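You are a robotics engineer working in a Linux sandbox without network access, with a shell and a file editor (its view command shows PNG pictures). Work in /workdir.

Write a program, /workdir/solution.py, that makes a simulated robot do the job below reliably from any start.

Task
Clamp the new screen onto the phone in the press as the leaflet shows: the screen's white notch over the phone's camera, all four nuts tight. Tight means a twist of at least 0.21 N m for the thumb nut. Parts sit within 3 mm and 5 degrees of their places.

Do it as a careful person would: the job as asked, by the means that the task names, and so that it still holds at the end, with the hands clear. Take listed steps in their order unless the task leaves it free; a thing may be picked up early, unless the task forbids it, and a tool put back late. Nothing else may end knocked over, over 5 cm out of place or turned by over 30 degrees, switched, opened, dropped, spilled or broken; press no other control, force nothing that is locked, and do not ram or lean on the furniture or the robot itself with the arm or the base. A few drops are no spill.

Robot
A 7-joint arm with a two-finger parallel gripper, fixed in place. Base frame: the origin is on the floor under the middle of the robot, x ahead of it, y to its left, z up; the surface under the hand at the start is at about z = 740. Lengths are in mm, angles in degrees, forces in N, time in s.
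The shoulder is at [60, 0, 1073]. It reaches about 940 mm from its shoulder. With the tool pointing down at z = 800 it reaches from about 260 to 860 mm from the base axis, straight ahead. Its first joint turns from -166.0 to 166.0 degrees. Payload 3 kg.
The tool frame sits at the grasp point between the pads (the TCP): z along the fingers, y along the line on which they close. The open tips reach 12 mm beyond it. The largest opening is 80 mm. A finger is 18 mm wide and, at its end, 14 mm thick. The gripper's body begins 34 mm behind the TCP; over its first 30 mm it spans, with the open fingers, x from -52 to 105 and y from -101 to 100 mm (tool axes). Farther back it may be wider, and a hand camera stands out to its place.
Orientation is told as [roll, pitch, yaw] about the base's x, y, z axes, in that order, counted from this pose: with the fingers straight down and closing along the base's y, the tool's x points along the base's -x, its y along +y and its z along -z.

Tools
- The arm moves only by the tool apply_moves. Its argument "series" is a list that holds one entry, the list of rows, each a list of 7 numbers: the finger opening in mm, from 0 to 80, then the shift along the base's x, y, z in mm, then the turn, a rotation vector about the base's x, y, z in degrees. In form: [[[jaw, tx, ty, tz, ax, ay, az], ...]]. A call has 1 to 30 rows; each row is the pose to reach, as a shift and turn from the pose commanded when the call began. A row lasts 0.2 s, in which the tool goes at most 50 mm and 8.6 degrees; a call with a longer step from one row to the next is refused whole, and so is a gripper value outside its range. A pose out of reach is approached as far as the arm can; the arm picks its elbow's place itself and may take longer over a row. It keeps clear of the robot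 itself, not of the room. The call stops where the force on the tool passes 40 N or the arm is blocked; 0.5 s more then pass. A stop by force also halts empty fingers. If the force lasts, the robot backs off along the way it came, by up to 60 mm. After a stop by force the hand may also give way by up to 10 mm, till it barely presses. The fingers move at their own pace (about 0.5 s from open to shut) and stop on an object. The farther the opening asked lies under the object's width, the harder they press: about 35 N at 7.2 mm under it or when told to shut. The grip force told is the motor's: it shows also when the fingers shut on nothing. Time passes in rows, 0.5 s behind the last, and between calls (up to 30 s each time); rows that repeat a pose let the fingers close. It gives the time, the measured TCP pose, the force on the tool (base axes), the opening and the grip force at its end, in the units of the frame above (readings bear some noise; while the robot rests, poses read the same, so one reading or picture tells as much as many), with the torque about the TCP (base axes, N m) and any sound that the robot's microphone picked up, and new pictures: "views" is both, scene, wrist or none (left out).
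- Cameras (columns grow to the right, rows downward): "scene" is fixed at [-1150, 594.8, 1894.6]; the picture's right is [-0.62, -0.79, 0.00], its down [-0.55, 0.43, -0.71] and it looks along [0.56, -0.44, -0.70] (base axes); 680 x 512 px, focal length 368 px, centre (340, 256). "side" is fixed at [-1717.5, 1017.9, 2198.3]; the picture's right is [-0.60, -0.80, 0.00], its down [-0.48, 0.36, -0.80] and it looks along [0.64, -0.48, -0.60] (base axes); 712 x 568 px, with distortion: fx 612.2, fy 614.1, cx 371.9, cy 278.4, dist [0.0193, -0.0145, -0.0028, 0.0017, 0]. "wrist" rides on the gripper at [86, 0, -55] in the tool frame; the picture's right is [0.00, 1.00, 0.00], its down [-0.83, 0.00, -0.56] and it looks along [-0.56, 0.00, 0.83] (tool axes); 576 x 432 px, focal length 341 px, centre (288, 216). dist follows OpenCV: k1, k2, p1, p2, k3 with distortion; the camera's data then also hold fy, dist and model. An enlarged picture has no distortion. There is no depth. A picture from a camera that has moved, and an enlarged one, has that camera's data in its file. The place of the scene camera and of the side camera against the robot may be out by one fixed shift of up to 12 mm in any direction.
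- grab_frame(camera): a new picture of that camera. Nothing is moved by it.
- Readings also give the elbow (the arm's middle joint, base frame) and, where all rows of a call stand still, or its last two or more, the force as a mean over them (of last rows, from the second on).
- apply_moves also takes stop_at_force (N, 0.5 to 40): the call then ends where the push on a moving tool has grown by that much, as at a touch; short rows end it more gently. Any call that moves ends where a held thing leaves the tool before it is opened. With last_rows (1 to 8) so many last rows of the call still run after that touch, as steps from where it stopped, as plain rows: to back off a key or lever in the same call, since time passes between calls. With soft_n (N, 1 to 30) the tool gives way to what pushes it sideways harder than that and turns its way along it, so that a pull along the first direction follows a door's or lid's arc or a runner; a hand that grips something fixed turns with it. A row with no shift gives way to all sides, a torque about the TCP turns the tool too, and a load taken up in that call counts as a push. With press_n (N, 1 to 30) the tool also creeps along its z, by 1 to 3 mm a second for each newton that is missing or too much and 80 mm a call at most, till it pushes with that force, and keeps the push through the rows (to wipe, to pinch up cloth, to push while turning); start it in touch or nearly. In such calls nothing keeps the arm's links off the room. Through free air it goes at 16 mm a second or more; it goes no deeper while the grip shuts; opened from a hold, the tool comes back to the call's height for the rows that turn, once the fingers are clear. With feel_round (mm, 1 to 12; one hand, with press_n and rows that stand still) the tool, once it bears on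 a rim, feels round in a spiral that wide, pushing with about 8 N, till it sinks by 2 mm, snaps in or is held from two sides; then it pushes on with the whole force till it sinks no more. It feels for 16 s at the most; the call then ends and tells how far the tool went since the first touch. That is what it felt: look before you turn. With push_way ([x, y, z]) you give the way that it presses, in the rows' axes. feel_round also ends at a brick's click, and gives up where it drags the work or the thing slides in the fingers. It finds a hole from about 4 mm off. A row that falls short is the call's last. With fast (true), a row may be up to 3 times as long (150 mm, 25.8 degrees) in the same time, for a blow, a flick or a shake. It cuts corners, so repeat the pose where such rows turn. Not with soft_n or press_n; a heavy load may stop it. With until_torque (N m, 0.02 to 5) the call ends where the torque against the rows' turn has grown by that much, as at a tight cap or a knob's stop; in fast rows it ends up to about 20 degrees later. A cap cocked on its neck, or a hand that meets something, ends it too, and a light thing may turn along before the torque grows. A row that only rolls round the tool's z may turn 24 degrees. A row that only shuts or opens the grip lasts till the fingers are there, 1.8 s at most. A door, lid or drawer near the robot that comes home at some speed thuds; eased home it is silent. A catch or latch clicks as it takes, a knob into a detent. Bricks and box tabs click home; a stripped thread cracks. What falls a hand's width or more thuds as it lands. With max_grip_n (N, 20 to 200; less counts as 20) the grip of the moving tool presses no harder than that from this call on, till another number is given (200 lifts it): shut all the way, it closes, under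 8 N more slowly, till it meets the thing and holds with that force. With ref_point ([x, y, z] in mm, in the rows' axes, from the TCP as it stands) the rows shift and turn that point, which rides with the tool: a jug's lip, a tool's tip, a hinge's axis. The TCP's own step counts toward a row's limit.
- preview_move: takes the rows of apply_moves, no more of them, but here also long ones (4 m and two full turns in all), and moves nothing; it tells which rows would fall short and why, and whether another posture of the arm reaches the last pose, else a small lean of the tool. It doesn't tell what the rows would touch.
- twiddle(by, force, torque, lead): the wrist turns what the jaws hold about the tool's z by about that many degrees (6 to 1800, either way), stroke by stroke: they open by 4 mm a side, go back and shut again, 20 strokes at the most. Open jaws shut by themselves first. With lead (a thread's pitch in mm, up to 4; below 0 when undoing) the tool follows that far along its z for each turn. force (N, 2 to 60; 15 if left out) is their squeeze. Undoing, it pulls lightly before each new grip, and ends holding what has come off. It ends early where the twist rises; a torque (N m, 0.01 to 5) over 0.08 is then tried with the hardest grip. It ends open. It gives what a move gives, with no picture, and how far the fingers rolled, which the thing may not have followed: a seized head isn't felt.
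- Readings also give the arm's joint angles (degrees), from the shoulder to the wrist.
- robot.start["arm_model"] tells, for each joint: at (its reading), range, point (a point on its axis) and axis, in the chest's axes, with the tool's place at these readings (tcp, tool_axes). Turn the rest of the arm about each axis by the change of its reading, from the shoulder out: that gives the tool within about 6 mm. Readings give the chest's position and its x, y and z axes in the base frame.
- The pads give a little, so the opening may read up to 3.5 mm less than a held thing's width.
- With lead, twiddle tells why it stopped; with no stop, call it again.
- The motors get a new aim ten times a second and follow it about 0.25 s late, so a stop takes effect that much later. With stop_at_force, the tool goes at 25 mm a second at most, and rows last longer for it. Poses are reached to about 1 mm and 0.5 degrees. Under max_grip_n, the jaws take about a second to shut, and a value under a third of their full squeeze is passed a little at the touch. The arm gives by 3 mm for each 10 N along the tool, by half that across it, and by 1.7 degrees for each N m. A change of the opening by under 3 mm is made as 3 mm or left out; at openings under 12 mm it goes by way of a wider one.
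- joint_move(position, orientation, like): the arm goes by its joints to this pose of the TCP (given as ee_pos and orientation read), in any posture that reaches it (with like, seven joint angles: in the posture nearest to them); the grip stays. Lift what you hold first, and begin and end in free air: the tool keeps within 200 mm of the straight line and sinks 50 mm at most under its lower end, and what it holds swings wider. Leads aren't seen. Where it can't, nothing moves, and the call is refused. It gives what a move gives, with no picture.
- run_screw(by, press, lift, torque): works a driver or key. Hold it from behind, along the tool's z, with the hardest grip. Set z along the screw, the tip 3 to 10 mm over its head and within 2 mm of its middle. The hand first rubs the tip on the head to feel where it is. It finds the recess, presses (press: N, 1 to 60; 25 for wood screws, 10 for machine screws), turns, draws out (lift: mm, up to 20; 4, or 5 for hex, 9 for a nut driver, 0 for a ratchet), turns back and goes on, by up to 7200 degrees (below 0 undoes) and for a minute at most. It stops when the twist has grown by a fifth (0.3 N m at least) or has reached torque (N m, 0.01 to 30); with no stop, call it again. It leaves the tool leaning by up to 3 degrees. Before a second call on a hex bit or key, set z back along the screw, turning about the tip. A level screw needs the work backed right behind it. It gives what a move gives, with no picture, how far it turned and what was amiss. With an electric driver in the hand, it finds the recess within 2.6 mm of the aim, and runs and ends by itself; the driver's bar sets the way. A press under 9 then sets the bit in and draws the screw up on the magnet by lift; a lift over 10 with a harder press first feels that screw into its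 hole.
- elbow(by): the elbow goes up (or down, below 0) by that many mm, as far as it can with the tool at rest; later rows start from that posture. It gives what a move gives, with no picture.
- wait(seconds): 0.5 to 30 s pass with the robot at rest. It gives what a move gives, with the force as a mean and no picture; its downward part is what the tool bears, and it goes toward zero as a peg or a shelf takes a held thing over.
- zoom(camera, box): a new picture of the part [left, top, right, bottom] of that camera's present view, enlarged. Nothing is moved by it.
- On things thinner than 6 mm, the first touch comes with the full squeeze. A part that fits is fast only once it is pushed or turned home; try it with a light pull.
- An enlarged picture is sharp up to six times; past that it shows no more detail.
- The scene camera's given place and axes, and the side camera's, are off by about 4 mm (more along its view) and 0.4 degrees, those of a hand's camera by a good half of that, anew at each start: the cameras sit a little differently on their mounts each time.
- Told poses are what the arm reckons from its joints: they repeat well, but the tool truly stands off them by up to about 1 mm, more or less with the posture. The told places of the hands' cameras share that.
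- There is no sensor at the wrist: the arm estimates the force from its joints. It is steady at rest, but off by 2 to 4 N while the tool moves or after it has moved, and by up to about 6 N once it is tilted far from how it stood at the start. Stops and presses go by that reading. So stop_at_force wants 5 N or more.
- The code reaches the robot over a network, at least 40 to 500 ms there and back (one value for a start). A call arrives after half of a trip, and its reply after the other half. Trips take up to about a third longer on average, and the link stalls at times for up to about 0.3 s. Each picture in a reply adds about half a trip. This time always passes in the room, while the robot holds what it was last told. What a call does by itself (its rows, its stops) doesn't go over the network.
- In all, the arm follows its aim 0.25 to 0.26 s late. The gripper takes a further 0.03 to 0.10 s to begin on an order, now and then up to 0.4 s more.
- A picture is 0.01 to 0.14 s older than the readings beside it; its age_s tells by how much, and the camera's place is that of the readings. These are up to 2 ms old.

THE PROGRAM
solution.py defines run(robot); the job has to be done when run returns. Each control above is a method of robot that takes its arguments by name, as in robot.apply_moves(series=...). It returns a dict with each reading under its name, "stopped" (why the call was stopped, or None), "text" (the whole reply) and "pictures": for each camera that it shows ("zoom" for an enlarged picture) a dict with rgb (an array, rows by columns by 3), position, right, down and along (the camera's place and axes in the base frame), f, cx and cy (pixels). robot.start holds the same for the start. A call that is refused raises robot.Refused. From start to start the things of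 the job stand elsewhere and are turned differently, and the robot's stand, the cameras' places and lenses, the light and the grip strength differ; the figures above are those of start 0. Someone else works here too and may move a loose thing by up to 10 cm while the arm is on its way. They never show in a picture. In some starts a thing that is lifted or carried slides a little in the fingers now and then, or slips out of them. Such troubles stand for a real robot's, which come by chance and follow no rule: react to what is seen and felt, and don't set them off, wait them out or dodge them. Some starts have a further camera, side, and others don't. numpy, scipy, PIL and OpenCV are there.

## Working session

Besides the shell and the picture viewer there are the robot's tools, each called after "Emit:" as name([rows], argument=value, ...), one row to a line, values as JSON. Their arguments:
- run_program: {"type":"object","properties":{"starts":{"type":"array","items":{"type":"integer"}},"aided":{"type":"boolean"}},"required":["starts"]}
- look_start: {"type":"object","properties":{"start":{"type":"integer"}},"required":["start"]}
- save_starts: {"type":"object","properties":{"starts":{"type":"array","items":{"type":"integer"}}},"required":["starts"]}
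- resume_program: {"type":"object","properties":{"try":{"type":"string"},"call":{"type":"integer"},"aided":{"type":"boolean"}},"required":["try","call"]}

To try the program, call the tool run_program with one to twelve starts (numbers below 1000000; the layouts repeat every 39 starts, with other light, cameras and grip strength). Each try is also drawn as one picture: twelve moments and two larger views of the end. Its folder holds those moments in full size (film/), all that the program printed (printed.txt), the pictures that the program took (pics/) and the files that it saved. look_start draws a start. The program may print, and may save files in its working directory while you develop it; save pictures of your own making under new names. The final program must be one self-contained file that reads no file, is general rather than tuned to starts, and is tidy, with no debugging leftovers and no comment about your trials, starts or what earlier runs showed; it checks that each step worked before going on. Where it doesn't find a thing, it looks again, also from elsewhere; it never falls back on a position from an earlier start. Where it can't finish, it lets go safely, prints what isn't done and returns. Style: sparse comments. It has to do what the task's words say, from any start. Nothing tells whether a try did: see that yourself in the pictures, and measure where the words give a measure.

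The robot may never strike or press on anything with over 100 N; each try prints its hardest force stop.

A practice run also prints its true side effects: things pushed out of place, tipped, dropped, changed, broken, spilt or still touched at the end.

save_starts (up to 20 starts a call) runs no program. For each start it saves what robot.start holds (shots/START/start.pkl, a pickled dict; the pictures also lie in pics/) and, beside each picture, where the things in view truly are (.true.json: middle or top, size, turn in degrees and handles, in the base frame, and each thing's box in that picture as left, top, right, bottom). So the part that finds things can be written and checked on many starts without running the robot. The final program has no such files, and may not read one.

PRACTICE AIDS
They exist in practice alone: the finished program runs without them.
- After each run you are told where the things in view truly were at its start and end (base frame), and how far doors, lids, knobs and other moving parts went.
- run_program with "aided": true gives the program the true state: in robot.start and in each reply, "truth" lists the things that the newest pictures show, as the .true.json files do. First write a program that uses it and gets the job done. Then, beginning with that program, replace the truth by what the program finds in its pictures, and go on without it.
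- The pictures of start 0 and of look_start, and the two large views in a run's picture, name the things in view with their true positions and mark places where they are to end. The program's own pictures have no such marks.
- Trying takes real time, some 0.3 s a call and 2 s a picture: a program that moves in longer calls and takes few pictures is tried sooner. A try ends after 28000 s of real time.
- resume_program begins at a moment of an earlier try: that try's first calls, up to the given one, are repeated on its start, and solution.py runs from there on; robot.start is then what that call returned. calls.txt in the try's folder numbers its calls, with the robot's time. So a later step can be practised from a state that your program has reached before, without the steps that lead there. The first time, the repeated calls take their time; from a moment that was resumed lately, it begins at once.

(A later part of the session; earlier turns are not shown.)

Emit:
run_program(starts=[0,1,2,5,9,13,15,16,19,22,23,24], aided=true)

```text
start 0: the program ran to its end; ended at 446 s after 215 calls; force stops 0; side effects: none; picture: runs/014_start0/film.png
truly, at the start (base frame, mm): press base middle [291.0, 439.0, 773.0], turned -151.0 degrees; corner guide middle [30.0, 546.0, 756.0], turned 138.0 degrees; corner guide middle [59.0, 614.0, 756.0], turned -9.0 degrees; corner guide middle [115.0, 663.0, 756.0], turned 156.0 degrees; corner guide middle [-16.0, 508.0, 753.0], turned 1.0 degrees; screenless phone middle [238.0, 689.0, 750.0], turned -50.0 degrees; new screen middle [166.0, 583.0, 755.0], turned -45.0 degrees; rubber press pad middle [626.0, 260.0, 751.0], turned -156.0 degrees; clamp bridge middle [396.0, 337.0, 762.0], turned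 130.0 degrees; clamp bridge middle [514.0, 21.0, 759.0], turned -96.0 degrees; thumb nut middle [540.0, 123.0, 753.0], turned 91.0 degrees; thumb nut middle [407.0, 189.0, 753.0], turned 40.0 degrees; thumb nut middle [670.0, 187.0, 753.0], turned 55.0 degrees; thumb nut middle [470.0, 288.0, 753.0], turned -86.0 degrees; grey work mat middle [318.0, 431.0, 747.0], turned -45.0 degrees
truly, at the end (base frame, mm): press base middle [291.0, 439.0, 773.0], turned -151.0 degrees; corner guide middle [330.0, 494.0, 768.0], turned 30.0 degrees; corner guide middle [358.0, 444.0, 768.0], turned -61.0 degrees; corner guide middle [252.0, 384.0, 768.0], turned -150.0 degrees; corner guide middle [224.0, 434.0, 768.0], turned 119.0 degrees; screenless phone middle [291.0, 440.0, 762.0], turned -151.0 degrees; new screen middle [300.0, 424.0, 789.0], turned 167.0 degrees; rubber press pad middle [626.0, 260.0, 751.0], turned -156.0 degrees; clamp bridge middle [396.0, 337.0, 762.0], turned 130.0 degrees; clamp bridge middle [515.0, 21.0, 759.0], turned -96.0 degrees; thumb nut middle [540.0, 123.0, 753.0], turned 91.0 degrees; thumb nut middle [407.0, 189.0, 753.0], turned 40.0 degrees; thumb nut middle [670.0, 187.0, 753.0], turned 55.0 degrees; thumb nut middle [470.0, 288.0, 753.0], turned -86.0 degrees; white plug middle [-100.0, 846.0, 751.0], turned -45.0 degrees; mini computer middle [-39.0, 947.0, 774.0], turned -45.0 degrees
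[219.3] Trying again: the phone did not go in.
[269.7] Trying again: the screen did not go in.
[275.2] Trying again: the press is not where it was.
[280.2] Trying again: the screen slipped out of the fingers.
[445.7] STUCK no screen was found

start 1: the program ran to its end; ended at 415 s after 181 calls; force stops 0; side effects: none; picture: runs/014_start1/film.png
truly, at the start (base frame, mm): press base middle [390.0, 535.0, 773.0], turned -98.0 degrees; corner guide middle [133.0, 589.0, 756.0], turned -152.0 degrees; corner guide middle [91.0, 726.0, 756.0], turned -156.0 degrees; corner guide middle [206.0, 799.0, 756.0], turned 68.0 degrees; corner guide middle [67.0, 778.0, 756.0], turned -127.0 degrees; screenless phone middle [311.0, 728.0, 750.0], turned -41.0 degrees; new screen middle [237.0, 654.0, 755.0], turned -45.0 degrees; rubber press pad middle [615.0, 424.0, 751.0], turned -48.0 degrees; clamp bridge middle [264.0, 456.0, 762.0], turned 48.0 degrees; clamp bridge middle [625.0, 245.0, 762.0], turned 42.0 degrees; thumb nut middle [502.0, 192.0, 753.0], turned 157.0 degrees; thumb nut middle [559.0, 223.0, 753.0], turned -169.0 degrees; thumb nut middle [728.0, 279.0, 753.0], turned 59.0 degrees; thumb nut middle [563.0, 139.0, 753.0], turned 125.0 degrees; grey work mat middle [389.0, 502.0, 747.0], turned -45.0 degrees
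truly, at the end (base frame, mm): press base middle [390.0, 535.0, 773.0], turned -98.0 degrees; corner guide middle [353.0, 479.0, 768.0], turned 175.0 degrees; corner guide middle [410.0, 470.0, 768.0], turned -99.0 degrees; corner guide middle [371.0, 599.0, 768.0], turned 82.0 degrees; corner guide middle [427.0, 591.0, 768.0], turned -10.0 degrees; screenless phone middle [391.0, 535.0, 762.0], turned -98.0 degrees; new screen middle [237.0, 654.0, 755.0], turned -45.0 degrees; rubber press pad middle [615.0, 424.0, 751.0], turned -48.0 degrees; clamp bridge middle [264.0, 456.0, 762.0], turned 48.0 degrees; clamp bridge middle [625.0, 245.0, 762.0], turned 42.0 degrees; thumb nut middle [502.0, 192.0, 753.0], turned 157.0 degrees; thumb nut middle [559.0, 223.0, 753.0], turned -169.0 degrees; thumb nut middle [728.0, 279.0, 753.0], turned 59.0 degrees; thumb nut middle [563.0, 139.0, 753.0], turned 125.0 degrees; white plug middle [-29.0, 917.0, 751.0], turned -45.0 degrees; white lead middle [-128.0, 883.0, 749.0]
[242.4] Trying again: the phone slipped out of the fingers.
[414.2] STUCK no phone was found

start 2: the program ran to its end; ended at 735 s after 270 calls; force stops 0; side effects: none; picture: runs/014_start2/film.png
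truly, at the start (base frame, mm): press base middle [416.0, 499.0, 773.0], turned 169.0 degrees; corner guide middle [242.0, 679.0, 756.0], turned 128.0 degrees; corner guide middle [-4.0, 737.0, 756.0], turned 24.0 degrees; corner guide middle [133.0, 532.0, 756.0], turned 142.0 degrees; corner guide middle [46.0, 757.0, 756.0], turned 148.0 degrees; screenless phone middle [186.0, 790.0, 750.0], turned 57.0 degrees; new screen middle [166.0, 654.0, 755.0], turned -45.0 degrees; rubber press pad middle [631.0, 242.0, 751.0], turned -139.0 degrees; clamp bridge middle [234.0, 378.0, 762.0], turned 39.0 degrees; clamp bridge middle [395.0, 250.0, 762.0], turned -153.0 degrees; thumb nut middle [515.0, 404.0, 753.0], turned 36.0 degrees; thumb nut middle [547.0, 354.0, 753.0], turned -20.0 degrees; thumb nut middle [518.0, 103.0, 753.0], turned -169.0 degrees; thumb nut middle [618.0, 339.0, 753.0], turned 100.0 degrees; grey work mat middle [318.0, 502.0, 747.0], turned -45.0 degrees
truly, at the end (base frame, mm): press base middle [415.0, 500.0, 773.0], turned 169.0 degrees; corner guide middle [361.0, 539.0, 768.0], turned 79.0 degrees; corner guide middle [470.0, 460.0, 768.0], turned -102.0 degrees; corner guide middle [481.0, 517.0, 768.0], turned -10.0 degrees; corner guide middle [351.0, 483.0, 768.0], turned 170.0 degrees; screenless phone middle [416.0, 500.0, 762.0], turned -11.0 degrees; new screen middle [415.0, 499.0, 768.0], turned -11.0 degrees; rubber press pad middle [415.0, 500.0, 774.0], turned 169.0 degrees; clamp bridge middle [390.0, 505.0, 774.0], turned -11.0 degrees; clamp bridge middle [442.0, 495.0, 774.0], turned 169.0 degrees; thumb nut middle [515.0, 404.0, 753.0], turned 36.0 degrees; thumb nut middle [398.0, 546.0, 797.0], turned -3.0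 degrees; thumb nut middle [518.0, 103.0, 753.0], turned -169.0 degrees; thumb nut middle [618.0, 339.0, 753.0], turned 100.0 degrees; grey work mat middle [318.0, 502.0, 747.0], turned -45.0 degrees; screen press leaflet middle [563.0, 723.0, 873.0], turned -44.0 degrees
[70.8] Trying again: the corner guide slipped out of the fingers.
[117.1] Trying again: the corner guide is not where it was.

start 5: the program ran to its end; ended at 343 s after 186 calls; force stops 0; side effects: none; picture: runs/014_start5/film.png
truly, at the start (base frame, mm): press base middle [420.0, 526.0, 773.0], turned -144.0 degrees; corner guide middle [273.0, 484.0, 756.0], turned 22.0 degrees; corner guide middle [253.0, 534.0, 756.0], turned 81.0 degrees; corner guide middle [311.0, 430.0, 756.0], turned 51.0 degrees; corner guide middle [196.0, 521.0, 756.0], turned 5.0 degrees; screenless phone middle [262.0, 779.0, 750.0], turned -141.0 degrees; new screen middle [237.0, 654.0, 755.0], turned -45.0 degrees; rubber press pad middle [592.0, 429.0, 751.0], turned 128.0 degrees; clamp bridge middle [449.0, 347.0, 762.0], turned -108.0 degrees; clamp bridge middle [578.0, 279.0, 762.0], turned -99.0 degrees; thumb nut middle [661.0, 319.0, 753.0], turned -172.0 degrees; thumb nut middle [710.0, 372.0, 753.0], turned -109.0 degrees; thumb nut middle [566.0, 152.0, 753.0], turned 51.0 degrees; thumb nut middle [713.0, 263.0, 753.0], turned -109.0 degrees; grey work mat middle [389.0, 502.0, 747.0], turned -45.0 degrees; screen press leaflet middle [661.0, 697.0, 873.0], turned -42.0 degrees
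truly, at the end (base frame, mm): press base middle [420.0, 526.0, 773.0], turned -144.0 degrees; corner guide middle [486.0, 539.0, 768.0], turned -55.0 degrees; corner guide middle [388.0, 467.0, 768.0], turned -144.0 degrees; corner guide middle [452.0, 585.0, 768.0], turned 39.0 degrees; corner guide middle [354.0, 513.0, 768.0], turned 126.0 degrees; screenless phone middle [421.0, 527.0, 762.0], turned -144.0 degrees; new screen middle [420.0, 526.0, 768.0], turned -144.0 degrees; rubber press pad middle [592.0, 429.0, 751.0], turned 127.0 degrees; clamp bridge middle [449.0, 347.0, 762.0], turned -108.0 degrees; clamp bridge middle [578.0, 279.0, 762.0], turned -99.0 degrees; thumb nut middle [661.0, 319.0, 753.0], turned -172.0 degrees; thumb nut middle [710.0, 372.0, 753.0], turned -109.0 degrees; thumb nut middle [566.0, 152.0, 753.0], turned 51.0 degrees; thumb nut middle [713.0, 263.0, 753.0], turned -109.0 degrees; white plug middle [-29.0, 917.0, 751.0], turned -45.0 degrees; white lead middle [-128.0, 883.0, 749.0]
[342.4] STUCK no screen was found

start 9: the program ran to its end; ended at 294 s after 148 calls; force stops 1, the hardest at 40 N; side effects: sp phone is still touched; picture: runs/014_start9/film.png
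truly, at the start (base frame, mm): press base middle [320.0, 585.0, 773.0], turned 15.0 degrees; corner guide middle [-100.0, 775.0, 753.0], turned -133.0 degrees; corner guide middle [-40.0, 811.0, 756.0], turned -178.0 degrees; corner guide middle [80.0, 501.0, 756.0], turned -5.0 degrees; corner guide middle [28.0, 746.0, 756.0], turned -21.0 degrees; screenless phone middle [190.0, 829.0, 750.0], turned -34.0 degrees; new screen middle [131.0, 689.0, 755.0], turned -45.0 degrees; rubber press pad middle [543.0, 467.0, 751.0], turned 121.0 degrees; clamp bridge middle [158.0, 462.0, 762.0], turned -9.0 degrees; clamp bridge middle [514.0, 327.0, 762.0], turned 22.0 degrees; thumb nut middle [368.0, 262.0, 753.0], turned 19.0 degrees; thumb nut middle [417.0, 397.0, 753.0], turned -27.0 degrees; thumb nut middle [562.0, 223.0, 753.0], turned -71.0 degrees; thumb nut middle [633.0, 312.0, 753.0], turned -4.0 degrees; grey work mat middle [283.0, 537.0, 747.0], turned -45.0 degrees
truly, at the end (base frame, mm): press base middle [320.0, 585.0, 773.0], turned 15.0 degrees; corner guide middle [372.0, 628.0, 768.0], turned 15.0 degrees; corner guide middle [254.0, 597.0, 768.0], turned 105.0 degrees; corner guide middle [386.0, 573.0, 768.0], turned -75.0 degrees; corner guide middle [269.0, 541.0, 768.0], turned -166.0 degrees; screenless phone middle [-62.0, 663.0, 1088.0], turned -136.0 degrees; new screen middle [131.0, 689.0, 755.0], turned -45.0 degrees; rubber press pad middle [543.0, 467.0, 751.0], turned 121.0 degrees; clamp bridge middle [158.0, 462.0, 762.0], turned -9.0 degrees; clamp bridge middle [514.0, 327.0, 762.0], turned 22.0 degrees; thumb nut middle [368.0, 262.0, 753.0], turned 19.0 degrees; thumb nut middle [417.0, 397.0, 753.0], turned -27.0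 degrees; thumb nut middle [562.0, 223.0, 753.0], turned -71.0 degrees; thumb nut middle [633.0, 312.0, 753.0], turned -4.0 degrees
[222.7] Trying again: the fingers missed the phone.
[293.8] STUCK the press was lost from sight

start 13: the program ran to its end; ended at 319 s after 243 calls; force stops 0; side effects: sp guide1 is still touched; picture: runs/014_start13/film.png
truly, at the start (base frame, mm): press base middle [311.0, 566.0, 773.0], turned -28.0 degrees; corner guide middle [127.0, 497.0, 756.0], turned 179.0 degrees; corner guide middle [-148.0, 637.0, 753.0], turned 0.0 degrees; corner guide middle [76.0, 420.0, 755.0], turned 57.0 degrees; corner guide middle [44.0, 599.0, 756.0], turned -88.0 degrees; screenless phone middle [101.0, 804.0, 750.0], turned 116.0 degrees; new screen middle [60.0, 689.0, 755.0], turned -45.0 degrees; rubber press pad middle [549.0, 380.0, 751.0], turned 97.0 degrees; clamp bridge middle [192.0, 371.0, 762.0], turned -160.0 degrees; clamp bridge middle [512.0, 279.0, 762.0], turned -154.0 degrees; thumb nut middle [335.0, 214.0, 753.0], turned 145.0 degrees; thumb nut middle [470.0, 458.0, 753.0], turned -167.0 degrees; thumb nut middle [373.0, 160.0, 753.0], turned 136.0 degrees; thumb nut middle [388.0, 247.0, 753.0], turned 36.0 degrees; grey work mat middle [212.0, 537.0, 747.0], turned -45.0 degrees
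truly, at the end (base frame, mm): press base middle [312.0, 566.0, 773.0], turned -28.0 degrees; corner guide middle [352.0, 513.0, 768.0], turned -118.0 degrees; corner guide middle [240.0, 571.0, 822.0], turned 150.0 degrees; corner guide middle [245.0, 569.0, 768.0], turned 150.0 degrees; corner guide middle [378.0, 563.0, 768.0], turned -27.0 degrees; screenless phone middle [101.0, 804.0, 750.0], turned 116.0 degrees; new screen middle [60.0, 689.0, 755.0], turned -45.0 degrees; rubber press pad middle [550.0, 380.0, 751.0], turned 98.0 degrees; clamp bridge middle [192.0, 371.0, 762.0], turned -160.0 degrees; clamp bridge middle [512.0, 279.0, 762.0], turned -154.0 degrees; thumb nut middle [335.0, 214.0, 753.0], turned 145.0 degrees; thumb nut middle [470.0, 458.0, 753.0], turned -167.0 degrees; thumb nut middle [373.0, 160.0, 753.0], turned 136.0 degrees; thumb nut middle [388.0, 247.0, 753.0], turned 36.0 degrees; grey work mat middle [212.0, 538.0, 747.0], turned -45.0 degrees; screen press leaflet middle [452.0, 747.0, 873.0], turned -43.0 degrees
[125.2] Trying again: the corner guide slipped out of the fingers.
[164.0] Trying again: the corner guide did not go in.
[178.6] Trying again: the corner guide did not go in.
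[193.3] Trying again: the corner guide did not go in.
[207.1] Trying again: the corner guide did not go in.
[220.9] Trying again: the corner guide did not go in.
[235.0] Trying again: the corner guide did not go in.
[249.1] Trying again: the corner guide did not go in.
[263.2] Trying again: the corner guide did not go in.
[277.1] Trying again: the corner guide did not go in.
[291.2] Trying again: the corner guide did not go in.
[305.0] Trying again: the corner guide did not go in.
[319.0] Trying again: the corner guide did not go in.
[319.0] STUCK the corner guide could not be put in its place

start 15: the program ran to its end; ended at 463 s after 222 calls; force stops 0; side effects: none; picture: runs/014_start15/film.png
truly, at the start (base frame, mm): press base middle [600.0, 79.0, 773.0], turned 79.0 degrees; corner guide middle [480.0, 102.0, 756.0], turned -180.0 degrees; corner guide middle [485.0, 232.0, 756.0], turned -27.0 degrees; corner guide middle [451.0, 525.0, 755.0], turned 154.0 degrees; corner guide middle [651.0, 511.0, 756.0], turned -25.0 degrees; screenless phone middle [753.0, 279.0, 750.0], turned -74.0 degrees; new screen middle [630.0, 345.0, 755.0], turned -90.0 degrees; rubber press pad middle [735.0, -85.0, 751.0], turned -93.0 degrees; clamp bridge middle [600.0, -45.0, 762.0], turned -86.0 degrees; clamp bridge middle [713.0, -256.0, 762.0], turned 42.0 degrees; thumb nut middle [548.0, -99.0, 753.0], turned 101.0 degrees; thumb nut middle [500.0, -265.0, 753.0], turned -5.0 degrees; thumb nut middle [617.0, -135.0, 753.0], turned -162.0 degrees; thumb nut middle [477.0, -195.0, 753.0], turned -45.0 degrees; grey work mat middle [630.0, 130.0, 747.0], turned -90.0 degrees
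truly, at the end (base frame, mm): press base middle [599.0, 79.0, 773.0], turned 80.0 degrees; corner guide middle [617.0, 14.0, 768.0], turned -100.0 degrees; corner guide middle [639.0, 133.0, 768.0], turned -9.0 degrees; corner guide middle [560.0, 24.0, 768.0], turned 169.0 degrees; corner guide middle [582.0, 144.0, 768.0], turned 80.0 degrees; screenless phone middle [600.0, 79.0, 762.0], turned -100.0 degrees; new screen middle [599.0, 79.0, 768.0], turned -100.0 degrees; rubber press pad middle [600.0, 78.0, 774.0], turned -100.0 degrees; clamp bridge middle [595.0, 53.0, 774.0], turned -100.0 degrees; clamp bridge middle [604.0, 105.0, 774.0], turned 80.0 degrees; thumb nut middle [563.0, 112.0, 800.0], turned 119.0 degrees; thumb nut middle [500.0, -265.0, 753.0], turned -5.0 degrees; thumb nut middle [617.0, -135.0, 753.0], turned -162.0 degrees; thumb nut middle [477.0, -195.0, 753.0], turned -45.0 degrees; grey work mat middle [630.0, 130.0, 747.0], turned -90.0 degrees; screen press leaflet middle [930.0, 40.0, 873.0], turned -93.0 degrees
[454.5] Trying again: the hand did not get where it was sent.
[455.6] Trying again: the hand did not get where it was sent.
[456.6] Trying again: the hand did not get where it was sent.
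[457.6] Trying again: the hand did not get where it was sent.
[458.6] Trying again: the hand did not get where it was sent.
[459.6] Trying again: the hand did not get where it was sent.
[460.7] Trying again: the hand did not get where it was sent.
[461.7] Trying again: the hand did not get where it was sent.
[462.8] Trying again: the hand did not get where it was sent.
[462.8] STUCK a nut does not run down its stud

start 16: the program ran to its end; ended at 595 s after 310 calls; force stops 0; side effects: none; picture: runs/014_start16/film.png
truly, at the start (base frame, mm): press base middle [358.0, 580.0, 773.0], turned -133.0 degrees; corner guide middle [131.0, 616.0, 756.0], turned 133.0 degrees; corner guide middle [61.0, 645.0, 756.0], turned 142.0 degrees; corner guide middle [4.0, 813.0, 753.0], turned -30.0 degrees; corner guide middle [-52.0, 724.0, 756.0], turned -107.0 degrees; screenless phone middle [218.0, 844.0, 750.0], turned 40.0 degrees; new screen middle [202.0, 689.0, 755.0], turned -45.0 degrees; rubber press pad middle [624.0, 431.0, 751.0], turned 148.0 degrees; clamp bridge middle [399.0, 260.0, 762.0], turned 32.0 degrees; clamp bridge middle [463.0, 350.0, 762.0], turned -143.0 degrees; thumb nut middle [518.0, 199.0, 753.0], turned -92.0 degrees; thumb nut middle [678.0, 293.0, 753.0], turned -20.0 degrees; thumb nut middle [607.0, 238.0, 753.0], turned 133.0 degrees; thumb nut middle [500.0, 264.0, 753.0], turned 6.0 degrees
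truly, at the end (base frame, mm): press base middle [358.0, 580.0, 773.0], turned -133.0 degrees; corner guide middle [379.0, 644.0, 768.0], turned 48.0 degrees; corner guide middle [295.0, 556.0, 768.0], turned 141.0 degrees; corner guide middle [337.0, 516.0, 768.0], turned -134.0 degrees; corner guide middle [420.0, 605.0, 768.0], turned -47.0 degrees; screenless phone middle [358.0, 581.0, 762.0], turned -133.0 degrees; new screen middle [358.0, 581.0, 768.0], turned -133.0 degrees; rubber press pad middle [359.0, 582.0, 778.0], turned -133.0 degrees; clamp bridge middle [399.0, 260.0, 762.0], turned 32.0 degrees; clamp bridge middle [463.0, 350.0, 762.0], turned -144.0 degrees; thumb nut middle [518.0, 199.0, 753.0], turned -92.0 degrees; thumb nut middle [678.0, 293.0, 753.0], turned -20.0 degrees; thumb nut middle [607.0, 238.0, 753.0], turned 133.0 degrees; thumb nut middle [500.0, 264.0, 753.0], turned 6.0 degrees
[419.9] Trying again: the press pad did not go in.
[439.5] Trying again: the press pad did not go in.
[595.2] STUCK no press pad was found

start 19: the program ran to its end; ended at 434 s after 211 calls; force stops 0; side effects: none; picture: runs/014_start19/film.png
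truly, at the start (base frame, mm): press base middle [479.0, 270.0, 773.0], turned 105.0 degrees; corner guide middle [299.0, 424.0, 754.0], turned 16.0 degrees; corner guide middle [520.0, 545.0, 756.0], turned 48.0 degrees; corner guide middle [408.0, 546.0, 756.0], turned 105.0 degrees; corner guide middle [307.0, 644.0, 756.0], turned 75.0 degrees; screenless phone middle [585.0, 445.0, 750.0], turned -86.0 degrees; new screen middle [480.0, 445.0, 755.0], turned -90.0 degrees; rubber press pad middle [623.0, -46.0, 751.0], turned 13.0 degrees; clamp bridge middle [388.0, 45.0, 762.0], turned 76.0 degrees; clamp bridge middle [466.0, -8.0, 762.0], turned -92.0 degrees; thumb nut middle [496.0, -138.0, 753.0], turned -109.0 degrees; thumb nut middle [417.0, -117.0, 753.0], turned 138.0 degrees; thumb nut middle [598.0, -141.0, 753.0], turned -161.0 degrees; thumb nut middle [331.0, -150.0, 753.0], turned 39.0 degrees
truly, at the end (base frame, mm): press base middle [479.0, 270.0, 773.0], turned 105.0 degrees; corner guide middle [436.0, 321.0, 768.0], turned 105.0 degrees; corner guide middle [491.0, 336.0, 768.0], turned 15.0 degrees; corner guide middle [467.0, 204.0, 768.0], turned -167.0 degrees; corner guide middle [523.0, 219.0, 768.0], turned -74.0 degrees; screenless phone middle [479.0, 271.0, 762.0], turned -75.0 degrees; new screen middle [479.0, 272.0, 768.0], turned -75.0 degrees; rubber press pad middle [479.0, 269.0, 774.0], turned 105.0 degrees; clamp bridge middle [485.0, 245.0, 774.0], turned 105.0 degrees; clamp bridge middle [472.0, 295.0, 774.0], turned -75.0 degrees; thumb nut middle [496.0, -138.0, 753.0], turned -109.0 degrees; thumb nut middle [526.0, 256.0, 800.0], turned 152.0 degrees; thumb nut middle [598.0, -141.0, 753.0], turned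 -161.0 degrees; thumb nut middle [331.0, -150.0, 753.0], turned 39.0 degrees; grey work mat middle [480.0, 230.0, 747.0], turned -90.0 degrees; screen press leaflet middle [803.0, 181.0, 873.0], turned -90.0 degrees
[426.0] Trying again: the hand did not get where it was sent.
[426.9] Trying again: the hand did not get where it was sent.
[427.9] Trying again: the hand did not get where it was sent.
[428.8] Trying again: the hand did not get where it was sent.
[429.8] Trying again: the hand did not get where it was sent.
[430.8] Trying again: the hand did not get where it was sent.
[431.7] Trying again: the hand did not get where it was sent.
[432.7] Trying again: the hand did not get where it was sent.
[433.6] Trying again: the hand did not get where it was sent.
[433.6] STUCK a nut does not run down its stud

start 22: the program ran to its end; ended at 697 s after 261 calls; force stops 1, the hardest at 40 N; side effects: none; picture: runs/014_start22/film.png
truly, at the start (base frame, mm): press base middle [257.0, 583.0, 773.0], turned 72.0 degrees; corner guide middle [44.0, 796.0, 756.0], turned 33.0 degrees; corner guide middle [159.0, 481.0, 756.0], turned -141.0 degrees; corner guide middle [65.0, 510.0, 756.0], turned 6.0 degrees; corner guide middle [15.0, 764.0, 756.0], turned 121.0 degrees; screenless phone middle [124.0, 810.0, 750.0], turned -47.0 degrees; new screen middle [131.0, 689.0, 755.0], turned -45.0 degrees; rubber press pad middle [520.0, 448.0, 751.0], turned 64.0 degrees; clamp bridge middle [311.0, 308.0, 762.0], turned 96.0 degrees; clamp bridge middle [435.0, 343.0, 762.0], turned -48.0 degrees; thumb nut middle [454.0, 298.0, 753.0], turned -152.0 degrees; thumb nut middle [538.0, 194.0, 753.0], turned -33.0 degrees; thumb nut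 middle [563.0, 341.0, 753.0], turned -5.0 degrees; thumb nut middle [459.0, 179.0, 753.0], turned -93.0 degrees; grey work mat middle [283.0, 537.0, 747.0], turned -45.0 degrees
truly, at the end (base frame, mm): press base middle [256.0, 581.0, 773.0], turned 73.0 degrees; corner guide middle [246.0, 647.0, 768.0], turned 73.0 degrees; corner guide middle [211.0, 531.0, 768.0], turned 162.0 degrees; corner guide middle [301.0, 631.0, 768.0], turned -17.0 degrees; corner guide middle [265.0, 515.0, 768.0], turned -106.0 degrees; screenless phone middle [256.0, 581.0, 762.0], turned -107.0 degrees; new screen middle [255.0, 581.0, 768.0], turned -107.0 degrees; rubber press pad middle [255.0, 580.0, 774.0], turned 73.0 degrees; clamp bridge middle [263.0, 606.0, 774.0], turned -107.0 degrees; clamp bridge middle [248.0, 557.0, 774.0], turned 73.0 degrees; thumb nut middle [223.0, 618.0, 797.0], turned -123.0 degrees; thumb nut middle [538.0, 194.0, 753.0], turned -33.0 degrees; thumb nut middle [563.0, 341.0, 753.0], turned -5.0 degrees; thumb nut middle [459.0, 179.0, 753.0], turned -93.0 degrees; grey work mat middle [283.0, 537.0, 747.0], turned -45.0 degrees; screen press leaflet middle [562.0, 677.0, 873.0], turned -46.0 degrees
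[271.7] Trying again: the clamp bridge lies differently.
[284.3] Trying again: the clamp bridge lies differently.
[296.9] Trying again: the clamp bridge lies differently.
[309.6] Trying again: the clamp bridge lies differently.
[321.7] Trying again: the clamp bridge lies differently.
[334.8] Trying again: the clamp bridge lies differently.

start 23: the program ran to its end; ended at 688 s after 279 calls; force stops 0; side effects: none; picture: runs/014_start23/film.png
truly, at the start (base frame, mm): press base middle [393.0, 621.0, 773.0], turned 42.0 degrees; corner guide middle [474.0, 413.0, 756.0], turned -68.0 degrees; corner guide middle [21.0, 617.0, 755.0], turned -167.0 degrees; corner guide middle [154.0, 742.0, 756.0], turned -31.0 degrees; corner guide middle [55.0, 759.0, 756.0], turned 46.0 degrees; screenless phone middle [267.0, 787.0, 750.0], turned 113.0 degrees; new screen middle [237.0, 654.0, 755.0], turned -45.0 degrees; rubber press pad middle [623.0, 390.0, 751.0], turned -30.0 degrees; clamp bridge middle [491.0, 357.0, 762.0], turned -41.0 degrees; clamp bridge middle [606.0, 143.0, 759.0], turned -140.0 degrees; thumb nut middle [508.0, 289.0, 753.0], turned 52.0 degrees; thumb nut middle [445.0, 274.0, 753.0], turned 50.0 degrees; thumb nut middle [472.0, 233.0, 753.0], turned 16.0 degrees; thumb nut middle [702.0, 325.0, 753.0], turned 164.0 degrees
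truly, at the end (base frame, mm): press base middle [393.0, 622.0, 773.0], turned 42.0 degrees; corner guide middle [367.0, 560.0, 768.0], turned -141.0 degrees; corner guide middle [419.0, 683.0, 768.0], turned 44.0 degrees; corner guide middle [457.0, 641.0, 768.0], turned -49.0 degrees; corner guide middle [329.0, 603.0, 768.0], turned 132.0 degrees; screenless phone middle [394.0, 622.0, 762.0], turned 42.0 degrees; new screen middle [393.0, 620.0, 768.0], turned 42.0 degrees; rubber press pad middle [394.0, 622.0, 774.0], turned 42.0 degrees; clamp bridge middle [373.0, 605.0, 774.0], turned 43.0 degrees; clamp bridge middle [412.0, 639.0, 774.0], turned 42.0 degrees; thumb nut middle [508.0, 289.0, 753.0], turned 52.0 degrees; thumb nut middle [384.0, 670.0, 797.0], turned 28.0 degrees; thumb nut middle [355.0, 674.0, 758.0], turned 27.0 degrees; thumb nut middle [702.0, 325.0, 753.0], turned 164.0 degrees; grey work mat middle [389.0, 502.0, 747.0], turned -45.0 degrees; screen press leaflet middle [647.0, 682.0, 873.0], turned -49.0 degrees
[352.3] Trying again: the thumb nut is not where it was.

start 24: the program ran to its end; ended at 220 s after 122 calls; force stops 0; side effects: none; picture: runs/014_start24/film.png
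truly, at the start (base frame, mm): press base middle [472.0, 602.0, 773.0], turned 66.0 degrees; corner guide middle [433.0, 341.0, 756.0], turned 100.0 degrees; corner guide middle [172.0, 694.0, 756.0], turned -25.0 degrees; corner guide middle [296.0, 418.0, 756.0], turned 42.0 degrees; corner guide middle [128.0, 734.0, 756.0], turned 54.0 degrees; screenless phone middle [331.0, 806.0, 750.0], turned -30.0 degrees; new screen middle [308.0, 654.0, 755.0], turned -45.0 degrees; rubber press pad middle [524.0, 235.0, 751.0], turned 116.0 degrees; clamp bridge middle [540.0, 389.0, 762.0], turned 141.0 degrees; clamp bridge middle [693.0, 407.0, 762.0], turned -113.0 degrees; thumb nut middle [599.0, 159.0, 753.0], turned 85.0 degrees; thumb nut middle [726.0, 301.0, 753.0], turned -116.0 degrees; thumb nut middle [803.0, 345.0, 753.0], turned 2.0 degrees; thumb nut middle [652.0, 126.0, 753.0], turned 75.0 degrees
truly, at the end (base frame, mm): press base middle [472.0, 602.0, 773.0], turned 66.0 degrees; corner guide middle [421.0, 559.0, 768.0], turned 156.0 degrees; corner guide middle [523.0, 645.0, 768.0], turned -24.0 degrees; corner guide middle [473.0, 535.0, 768.0], turned -114.0 degrees; corner guide middle [471.0, 669.0, 768.0], turned 66.0 degrees; screenless phone middle [331.0, 806.0, 750.0], turned -30.0 degrees; new screen middle [308.0, 654.0, 755.0], turned -45.0 degrees; rubber press pad middle [524.0, 235.0, 751.0], turned 116.0 degrees; clamp bridge middle [540.0, 389.0, 762.0], turned 141.0 degrees; clamp bridge middle [693.0, 407.0, 762.0], turned -113.0 degrees; thumb nut middle [599.0, 159.0, 753.0], turned 85.0 degrees; thumb nut middle [726.0, 301.0, 753.0], turned -116.0 degrees; thumb nut middle [803.0, 345.0, 753.0], turned 2.0 degrees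; thumb nut middle [652.0, 126.0, 753.0], turned 75.0 degrees; grey work mat middle [460.0, 502.0, 747.0], turned -45.0 degrees; screen press leaflet middle [689.0, 710.0, 873.0], turned -43.0 degrees
[123.3] Trying again: the corner guide did not go in.
[219.4] STUCK there is no way to take the phone
```

```bash
cd /workdir; grep -v "parts:\|saved\|gripped" runs/014_start0/log.txt | cut -c1-200 | sed -n '1,200p' | tail -60
```

```text
58.3   hover: match 0.94 at [ 29.45 544.65 757.26] moved [ 0.32 -0.32  0.01] [ 0.   0.  -0.2] err [-0.55 -1.35  1.26] yaw 138 tilt 0 #12
62.5   down: off [-0.4   0.53 -0.36] [-0.35 -0.09  0.17] F [0.6, 0.1, 1.6] w 39.9 0.1 q7 -18.2 
70.0   held: match 0.94 at [330.07 492.14 819.24] moved [ 0.87 -1.48 -1.98] [ 0.91 -1.46  0.31] err [-0.93 -0.86  1.24] yaw 30 tilt 2 #13
70.0   base: match 0.96 at [289.68 439.24 773.32] moved [-0.63  0.47 -0.43] [ 0.    0.   -0.09] err [-1.32  0.24  0.32] yaw -151 tilt 0 #14
74.0   seated: off [ 0.07 -0.18  8.55] [-0.   -0.03 -0.17] F [0.2, -1.6, 2.1] w 25.2 34.3 q7 39.7 stopped in row 6: the force on the tool changed by as much as was aske
76.6   seated: off [0.07 0.02 8.65] [ 0.09  0.02 -0.17] F [1.2, -2.0, 2.2] w 25.2 35.2 q7 39.7 stopped in row 5: the force on the tool changed by as much as was aske
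79.7   seated: off [-0.13 -0.38 -0.05] [ 0.14 -0.07 -0.17] F [0.1, -2.4, 4.5] w 25.2 35.3 q7 40.0 
83.6   check: match 0.92 at [328.71 493.91 769.01] moved [-0.02  0.21  0.69] [ 0.24 -0.05  0.09] err [-0.29 -0.09  1.01] yaw 29 tilt 0 #15
88.0 PLAN corner guide cost 2.0 tips [6.5 0.  6. ] pitch 0 open 40 twist 70 wd 588
94.9   hover: match 0.95 at [115.08 662.34 757.51] moved [ 0.37 -0.33  0.26] [0.   0.   0.08] err [ 0.08 -0.66  1.51] yaw 156 tilt 0 #17
99.2   down: off [ 0.35  0.21 -0.01] [ 0.27 -0.12 -0.11] F [1.4, -0.3, 1.4] w 39.9 0.0 q7 -47.4 
105.1   held: match 0.92 at [249.49 383.7  813.26] moved [-0.67 -0.43 -6.97] [-1.99  5.15  0.21] err [ 0.49 -0.3   1.26] yaw -150 tilt 5 #18
105.1   base: match 0.92 at [291.04 438.72 773.94] moved [ 1.35 -0.52  0.62] [-0.  0. -0.] err [ 0.04 -0.28  0.94] yaw -151 tilt 0 #19
109.7   seated: off [ 0.18  0.25 -0.31] [ 0.15 -0.18  0.11] F [0.6, -1.4, 5.7] w 25.2 34.8 q7 -94.5 
113.5   check: match 0.95 at [252.58 383.92 768.94] moved [ 0.59 -0.35 -0.01] [-0.34  0.26  0.34] err [ 0.58 -0.08  0.94] yaw -150 tilt 0 #20
118.3 PLAN corner guide cost 1.4 tips [0.  6.5 6. ] pitch 0 open 40 twist -9 wd 541
124.8   hover: match 0.94 at [ 58.16 613.13 758.06] moved [-0.2  -0.42  0.35] [ 0.    0.   -0.38] err [-0.84 -0.87  2.06] yaw -9 tilt 0 #22
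129.0   down: off [-0.24  0.06 -0.36] [-0.1   0.02  0.1 ] F [-0.2, -0.5, 2.1] w 39.9 0.1 q7 31.7 
135.0   held: match 0.94 at [358.93 443.2  819.79] moved [ 0.69 -0.1  -1.24] [ 0.24  0.03 -0.06] err [-1.07 -0.8   0.79] yaw -61 tilt 0 #23
135.0   base: match 0.94 at [290.01 438.99 773.44] moved [-1.02  0.27 -0.5 ] [-0.    0.    0.22] err [-0.99 -0.01  0.44] yaw -151 tilt 0 #24
139.5   seated: off [-0.01 -0.33  0.19] [0.33 0.08 0.03] F [-0.1, -1.8, 5.3] w 25.4 34.7 q7 42.3 
143.6   check: match 0.95 at [356.95 443.87 768.95] moved [0.09 0.15 0.52] [ 0.04 -0.14  0.02] err [-1.05 -0.13  0.95] yaw -60 tilt 0 #25
147.8 PLAN corner guide cost 6.0 tips [ 0.    6.5  10.88] pitch 16 open 34 twist -8 wd 457
154.1   hover: match 0.96 at [-16.42 506.56 754.72] moved [-0.24 -0.54 -0.83] [ 2.4  -0.92 -0.  ] err [-0.42 -1.44  1.72] yaw 1 tilt 26 #27
158.6   down: off [-0.04  0.5  -0.13] [-0.01  0.24 -0.19] F [0.7, -1.5, 2.0] w 34.0 0.0 q7 57.8 
166.0   held: match 0.94 at [224.16 433.05 820.62] moved [ 1.11 -0.81  0.03] [ 0.01 -0.25 -0.72] err [0.16 0.05 0.62] yaw 119 tilt 1 #28
166.0   base: match 1.00 at [290.88 438.67 773.68] moved [ 0.86 -0.33  0.24] [ 0.    0.   -0.11] err [-0.12 -0.33  0.68] yaw -151 tilt 0 #29
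170.8   seated: off [0.7  0.24 0.09] [0.16 0.16 0.08] F [-0.4, -1.3, 2.3] w 25.4 35.1 q7 -68.9 stopped in row 8: the force on the tool changed by as much as was aske
174.6   check: match 0.97 at [224.14 434.03 768.99] moved [ 0.11 -0.03  0.3 ] [-0.1   0.44  0.18] err [0.14 0.03 0.99] yaw 120 tilt 0 #30
179.3 PLAN phone cost 4.2 tips [0.  0.  4.2] pitch 0 open 70 twist 54 wd 631
186.8   hover: match 1.00 at [237.2  688.12 752.13] moved [ 0.15 -0.38 -0.43] [ 0.    0.   -0.04] err [-0.8  -0.88  2.13] yaw -50 tilt 0 #32
191.2   down: off [ 0.4  -0.32  0.07] [-0.06  0.08  0.23] F [0.7, 0.1, 1.5] w 69.9 0.0 q7 -35.6 
199.8   held: match 1.00 at [292.05 438.66 814.85] moved [ 1.26 -0.09 -0.48] [ 0.25 -0.1   0.03] err [-0.95 -0.34  0.85] yaw -151 tilt 0 #33
199.8   base: match 0.63 at [285.44 436.38 773.2 ] moved [-5.44 -2.29 -0.48] [-0.    0.    0.02] err [-5.56 -2.62  0.2 ] yaw -151 tilt 0 #34
204.4   seated: off [ 0.68  0.4  10.14] [-0.23  0.54 -0.02] F [0.4, -0.6, 2.4] w 55.2 34.6 q7 46.9 stopped in row 9: the force on the tool changed by as much as was aske
207.8   seated: off [0.48 1.   9.84] [-0.22  0.32 -0.02] F [0.4, -1.0, 1.8] w 55.2 35.1 q7 47.3 stopped in row 8: the force on the tool changed by as much as was aske
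211.2   seated: off [-0.02  0.3   9.94] [ 0.1   0.15 -0.02] F [1.0, -1.3, 3.1] w 55.2 34.7 q7 47.5 stopped in row 8: the force on the tool changed by as much as was aske
214.5   seated: off [0.48 0.1  9.94] [ 0.2  -0.02 -0.02] F [0.0, -0.2, 2.8] w 55.2 34.5 q7 47.6 stopped in row 8: the force on the tool changed by as much as was aske
218.0   seated: off [-0.52  0.4   9.84] [ 0.2  -0.02 -0.02] F [0.6, -1.4, 0.9] w 55.2 35.3 q7 47.7 stopped in row 9: the force on the tool changed by as much as was aske
!! Trying again: the phone did not go in.
222.1   held: match 1.00 at [285.   435.58 815.61] moved [-0.46 -0.33  0.87] [-4.89  8.63 -0.05] err [-1.   -0.42  1.61] yaw -151 tilt 10 #35
222.1   base: match 0.84 at [289.79 438.71 773.27] moved [4.36 2.34 0.07] [-0.    0.   -0.07] err [-1.21 -0.29  0.27] yaw -151 tilt 0 #36
227.6   seated: off [0.78 0.49 0.38] [ 0.17 -0.02 -0.02] F [-0.3, -3.2, 2.5] w 55.2 35.0 q7 66.4 stopped in row 11: the force on the tool changed by as much as was ask
231.4   check: match 0.99 at [290.36 439.69 763.54] moved [0.57 0.98 0.77] [0.11 0.02 0.  ] err [-0.64 -0.31  1.54] yaw -151 tilt 0 #37
235.2 PLAN screen cost 3.3 tips [ 0.   0.  -2.5] pitch 0 open 68 twist 55 wd 515
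240.2   hover: match 0.95 at [165.83 582.6  757.16] moved [ 0.27 -0.63  0.65] [0.   0.   0.06] err [-0.17 -0.4   2.16] yaw -45 tilt 0 #39
244.7   down: off [-0.03  0.3   0.14] [ 0.07 -0.07 -0.28] F [-0.6, -0.1, 2.9] w 68.0 0.0 q7 -29.2 
253.0   held: match 1.00 at [291.35 437.84 811.51] moved [ 1.41 -0.99  0.26] [ 1.37 -0.34 -0.22] err [-0.65 -1.16  2.51] yaw -151 tilt 1 #40
253.0   base: match 0.66 at [285.27 436.06 773.13] moved [-4.52 -2.66 -0.14] [ 0.   -0.    0.13] err [-5.73 -2.94  0.13] yaw -151 tilt 0 #41
257.3   seated: off [ 0.1  -0.3   3.73] [-0.    0.27  0.07] F [0.4, -1.3, 3.0] w 53.1 34.9 q7 46.1 stopped in row 6: the force on the tool changed by as much as was aske
260.2   seated: off [0.6  0.9  3.93] [0.01 0.04 0.07] F [0.1, -1.3, 0.6] w 53.1 34.9 q7 46.4 stopped in row 6: the force on the tool changed by as much as was aske
263.0   seated: off [-0.7  -0.6   3.93] [0.01 0.04 0.07] F [-0.4, -0.2, 2.3] w 52.9 34.8 q7 46.5 stopped in row 6: the force on the tool changed by as much as was aske
265.9   seated: off [1.   0.6  3.43] [0.09 0.09 0.07] F [0.9, -0.3, 1.6] w 52.9 34.9 q7 46.4 stopped in row 6: the force on the tool changed by as much as was aske
268.6   seated: off [-0.3   0.    3.73] [0.01 0.04 0.07] F [-0.4, -1.2, 2.5] w 52.9 34.7 q7 46.5 stopped in row 6: the force on the tool changed by as much as was aske
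!! Trying again: the screen did not go in.
271.8   held: match 1.00 at [284.19 436.25 811.43] moved [-0.88  0.28  0.4 ] [-2.9   4.91 -0.03] err [-1.81 -0.75  2.43] yaw -150 tilt 5 #42
271.8   base: match 0.49 at [286.07 436.85 773.06] moved [ 0.81  0.8  -0.08] [-0.   -0.    0.07] err [-4.93 -2.15  0.06] yaw -151 tilt 0 #43
!! Trying again: the press is not where it was.
!! Trying again: the screen slipped out of the fingers.
!! STUCK no screen was found
```

View /workdir/runs/014_start0/film.png

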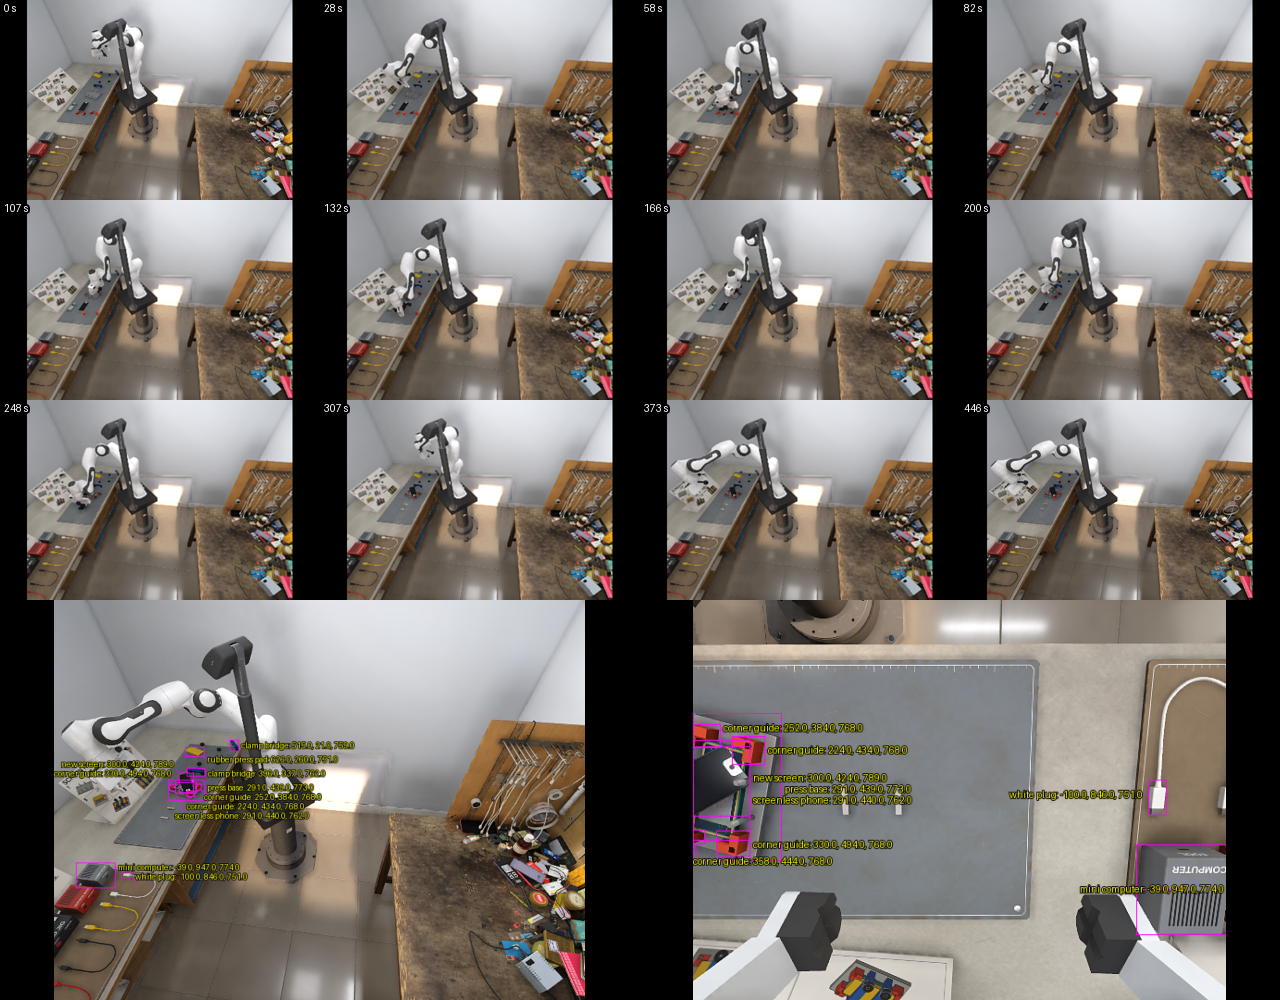

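```bash
cd /workdir; for s in 1 5; do echo "=== $s"; grep -v "parts:\|saved\|gripped" runs/014_start$s/log.txt | cut -c1-170 | tail -14; done; echo; grep "parts:" runs/014_start1/log.txt | tail -3 | cut -c1-400;  grep "parts:" runs/014_start5/log.txt | tail -3 | cut -c1-400; ls runs/014_start1/pics | tail -50 | tr '\n' ' '
```

```text
=== 1
171.4   park: match 1.00 at [114.12 733.1  756.45] moved [0. 0. 0.] [0. 0. 0.]  #27
175.2   held: match 0.90 at [113.76 732.28 781.75] moved [ 0.   -0.93 -0.16] [-0.16  0.02  0.17] err [-0.24 -0.72  0.75] yaw 165 tilt 0 #28
185.8 PLAN corner guide cost 2.4 tips [0.  6.5 6. ] pitch 0 open 40 twist 170 wd 648
195.1   hover: match 0.93 at [113.77 733.15 756.92] moved [-0.21  0.25  0.  ] [-0.   -0.   -0.63] err [-0.23 -0.85  0.92] yaw 165 tilt 0 #30
200.0   down: off [0.24 0.22 0.28] [-0.07  0.12  0.01] F [-0.2, -0.9, 0.9] w 40.0 0.1 q7 -145.1 
210.5   held: match 0.95 at [425.45 588.44 820.  ] moved [-1.25 -0.79 -0.03] [-0.08 -0.07  0.1 ] err [-0.55 -0.56  1.  ] yaw -8 tilt 0 #31
210.5   base: match 0.95 at [389.78 533.72 773.42] moved [0.01 0.18 0.06] [-0.    0.    0.17] err [-0.22 -1.28  0.42] yaw -98 tilt 0 #32
215.8   seated: off [ 0.39  0.42 -0.13] [-0.04  0.12 -0.23] F [-0.3, -1.7, 4.5] w 25.5 32.3 q7 -9.7 
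220.2   check: match 0.93 at [427.03 590.   768.59] moved [0.32 0.37 0.19] [ 0.12 -0.26 -0.21] err [-0.97 -1.    0.59] yaw -8 tilt 0 #33
223.7 PLAN phone cost 4.0 tips [0.  0.  4.2] pitch 0 open 70 twist 68 wd 689
230.4   hover: match 1.00 at [310.79 727.52 751.47] moved [-0.18  0.1  -0.18] [-0.   -0.   -0.12] err [-0.21 -0.48  1.47] yaw -41 tilt 0 #35
235.4   down: off [ 0.11 -0.02  0.43] [-0.22  0.06  0.11] F [-0.2, -1.3, 1.4] w 69.5 0.0 q7 -55.5 
!! Trying again: the phone slipped out of the fingers.
!! STUCK no phone was found
=== 5
176.1   hover: match 1.00 at [261.96 779.29 752.16] moved [-0.42 -0.79 -0.62] [ 0. -0. -0.] err [-0.04  0.29  2.16] yaw -141 tilt 0 #32
180.1   down: off [ 0.04 -0.24 -0.49] [-0.08 -0.06  0.14] F [-0.1, 0.5, 0.5] w 69.5 0.0 q7 46.0 
186.9   held: match 1.00 at [421.77 526.68 815.55] moved [ 0.26  0.05 -0.41] [ 0.12 -0.03 -0.1 ] err [0.77 0.68 1.55] yaw -144 tilt 0 #33
186.9   base: match 0.66 at [421.13 526.68 773.51] moved [-0.1  -0.41 -0.69] [ 0.   -0.   -0.09] err [1.13 0.68 0.51] yaw -144 tilt 0 #34
191.4   seated: off [0.44 0.17 0.43] [ 0.12 -0.03  0.02] F [0.0, -0.5, 4.5] w 55.0 43.3 q7 36.8 
195.4   check: match 0.99 at [421.45 527.06 764.11] moved [0.31 0.38 1.09] [ 0.1  -0.05 -0.01] err [0.45 0.06 2.11] yaw -144 tilt 0 #35
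199.0 PLAN screen cost 3.2 tips [ 0.   0.  -2.5] pitch 0 open 68 twist 60 wd 599
203.8   hover: match 0.99 at [237.84 654.3  757.24] moved [ 0.29 -0.69  0.07] [0. 0. 0.] err [0.84 0.3  2.24] yaw -45 tilt 0 #37
208.0   down: off [ 0.46  0.4  -0.64] [-0.   -0.   -0.23] F [-0.7, -0.6, 0.7] w 68.0 0.1 q7 -38.9 
215.1   held: match 0.99 at [422.62 526.78 811.86] moved [1.34 0.05 0.61] [ 0.69 -1.04 -0.03] err [0.62 0.78 2.86] yaw -143 tilt 0 #38
215.1   base: match 0.91 at [420.64 526.56 774.  ] moved [-0.49 -0.12  0.48] [ 0.    0.   -0.04] err [0.64 0.56 1.  ] yaw -144 tilt 0 #39
218.4   seated: off [-0.06  0.23 -0.31] [-0.1  -0.13  0.32] F [-0.9, 0.7, 1.5] w 53.0 42.8 q7 30.1 
221.8   check: match 1.00 at [420.25 526.08 772.77] moved [-0.39 -0.48  3.77] [-0.85  0.8  -0.16] err [-0.75 -0.92 10.77] yaw -144 tilt 0 #40
!! STUCK no screen was found

372.2 parts: pad[615, 422, 753]0.91 nut[-20, 916, 738]0.99/57 nut[-38, 892, 749]0.97/56 screen[237, 653, 757]0.96 bridge[625, 243, 761]0.93 nut[559, 221, 754]0.93 bridge[263, 455, 762]0.93 nut[562, 138, 755]0.91 nut[502, 191, 754]0.91 nut[727, 278, 754]0.87
392.8 parts: pad[615, 422, 753]0.91 nut[-20, 918, 736]0.98/57 screen[237, 653, 757]0.95 nut[-39, 891, 748]0.95/56 bridge[263, 455, 762]0.94 bridge[625, 243, 762]0.94 nut[502, 191, 754]0.92 nut[559, 221, 754]0.91 nut[562, 137, 755]0.90 nut[727, 278, 754]0.88
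414.2 parts: pad[615, 422, 753]0.91 nut[-20, 920, 734]0.96/57 nut[562, 137, 755]0.94 screen[237, 653, 757]0.94 nut[559, 221, 754]0.93 nut[502, 191, 754]0.93 bridge[625, 243, 762]0.93 bridge[263, 455, 762]0.92 nut[-41, 890, 748]0.92/56 nut[728, 278, 754]0.89
308.4 parts: nut[714, 377, 747]0.98/6 bridge[578, 281, 764]0.96 pad[593, 431, 753]0.96 bridge[450, 348, 764]0.94 nut[567, 153, 754]0.93 nut[714, 264, 754]0.93 nut[662, 320, 755]0.91
325.1 parts: nut[713, 376, 750]0.99/8 pad[593, 430, 753]0.96 bridge[450, 348, 764]0.95 bridge[578, 281, 764]0.95 nut[567, 153, 755]0.92 nut[662, 320, 755]0.92 nut[714, 264, 755]0.90
342.4 parts: nut[713, 376, 750]0.99/8 bridge[450, 348, 764]0.95 pad[593, 430, 753]0.95 bridge[578, 281, 765]0.95 nut[662, 320, 756]0.92 nut[567, 153, 755]0.91 nut[714, 264, 755]0.89
161_zoom.json 161_zoom.png 164_zoom.json 164_zoom.png 166_zoom.json 166_zoom.png 168_zoom.json 168_zoom.png 170_zoom.json 170_zoom.png 173_zoom.json 173_zoom.png 175_zoom.json 175_zoom.png 177_zoom.json 177_zoom.png 179_zoom.json 179_zoom.png 182_zoom.json 182_zoom.png 184_zoom.json 184_zoom.png 186_zoom.json 186_zoom.png 188_zoom.json 188_zoom.png 191_zoom.json 191_zoom.png 193_zoom.json 193_zoom.png 195_zoom.json 195_zoom.png 197_zoom.json 197_zoom.png 200_zoom.json 200_zoom.png 202_zoom.json 202_zoom.png 204_zoom.json 204_zoom.png 206_zoom.json 206_zoom.png 209_zoom.json 209_zoom.png 211_zoom.json 211_zoom.png 213_zoom.json 213_zoom.png 215_zoom.json 215_zoom.png 
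```

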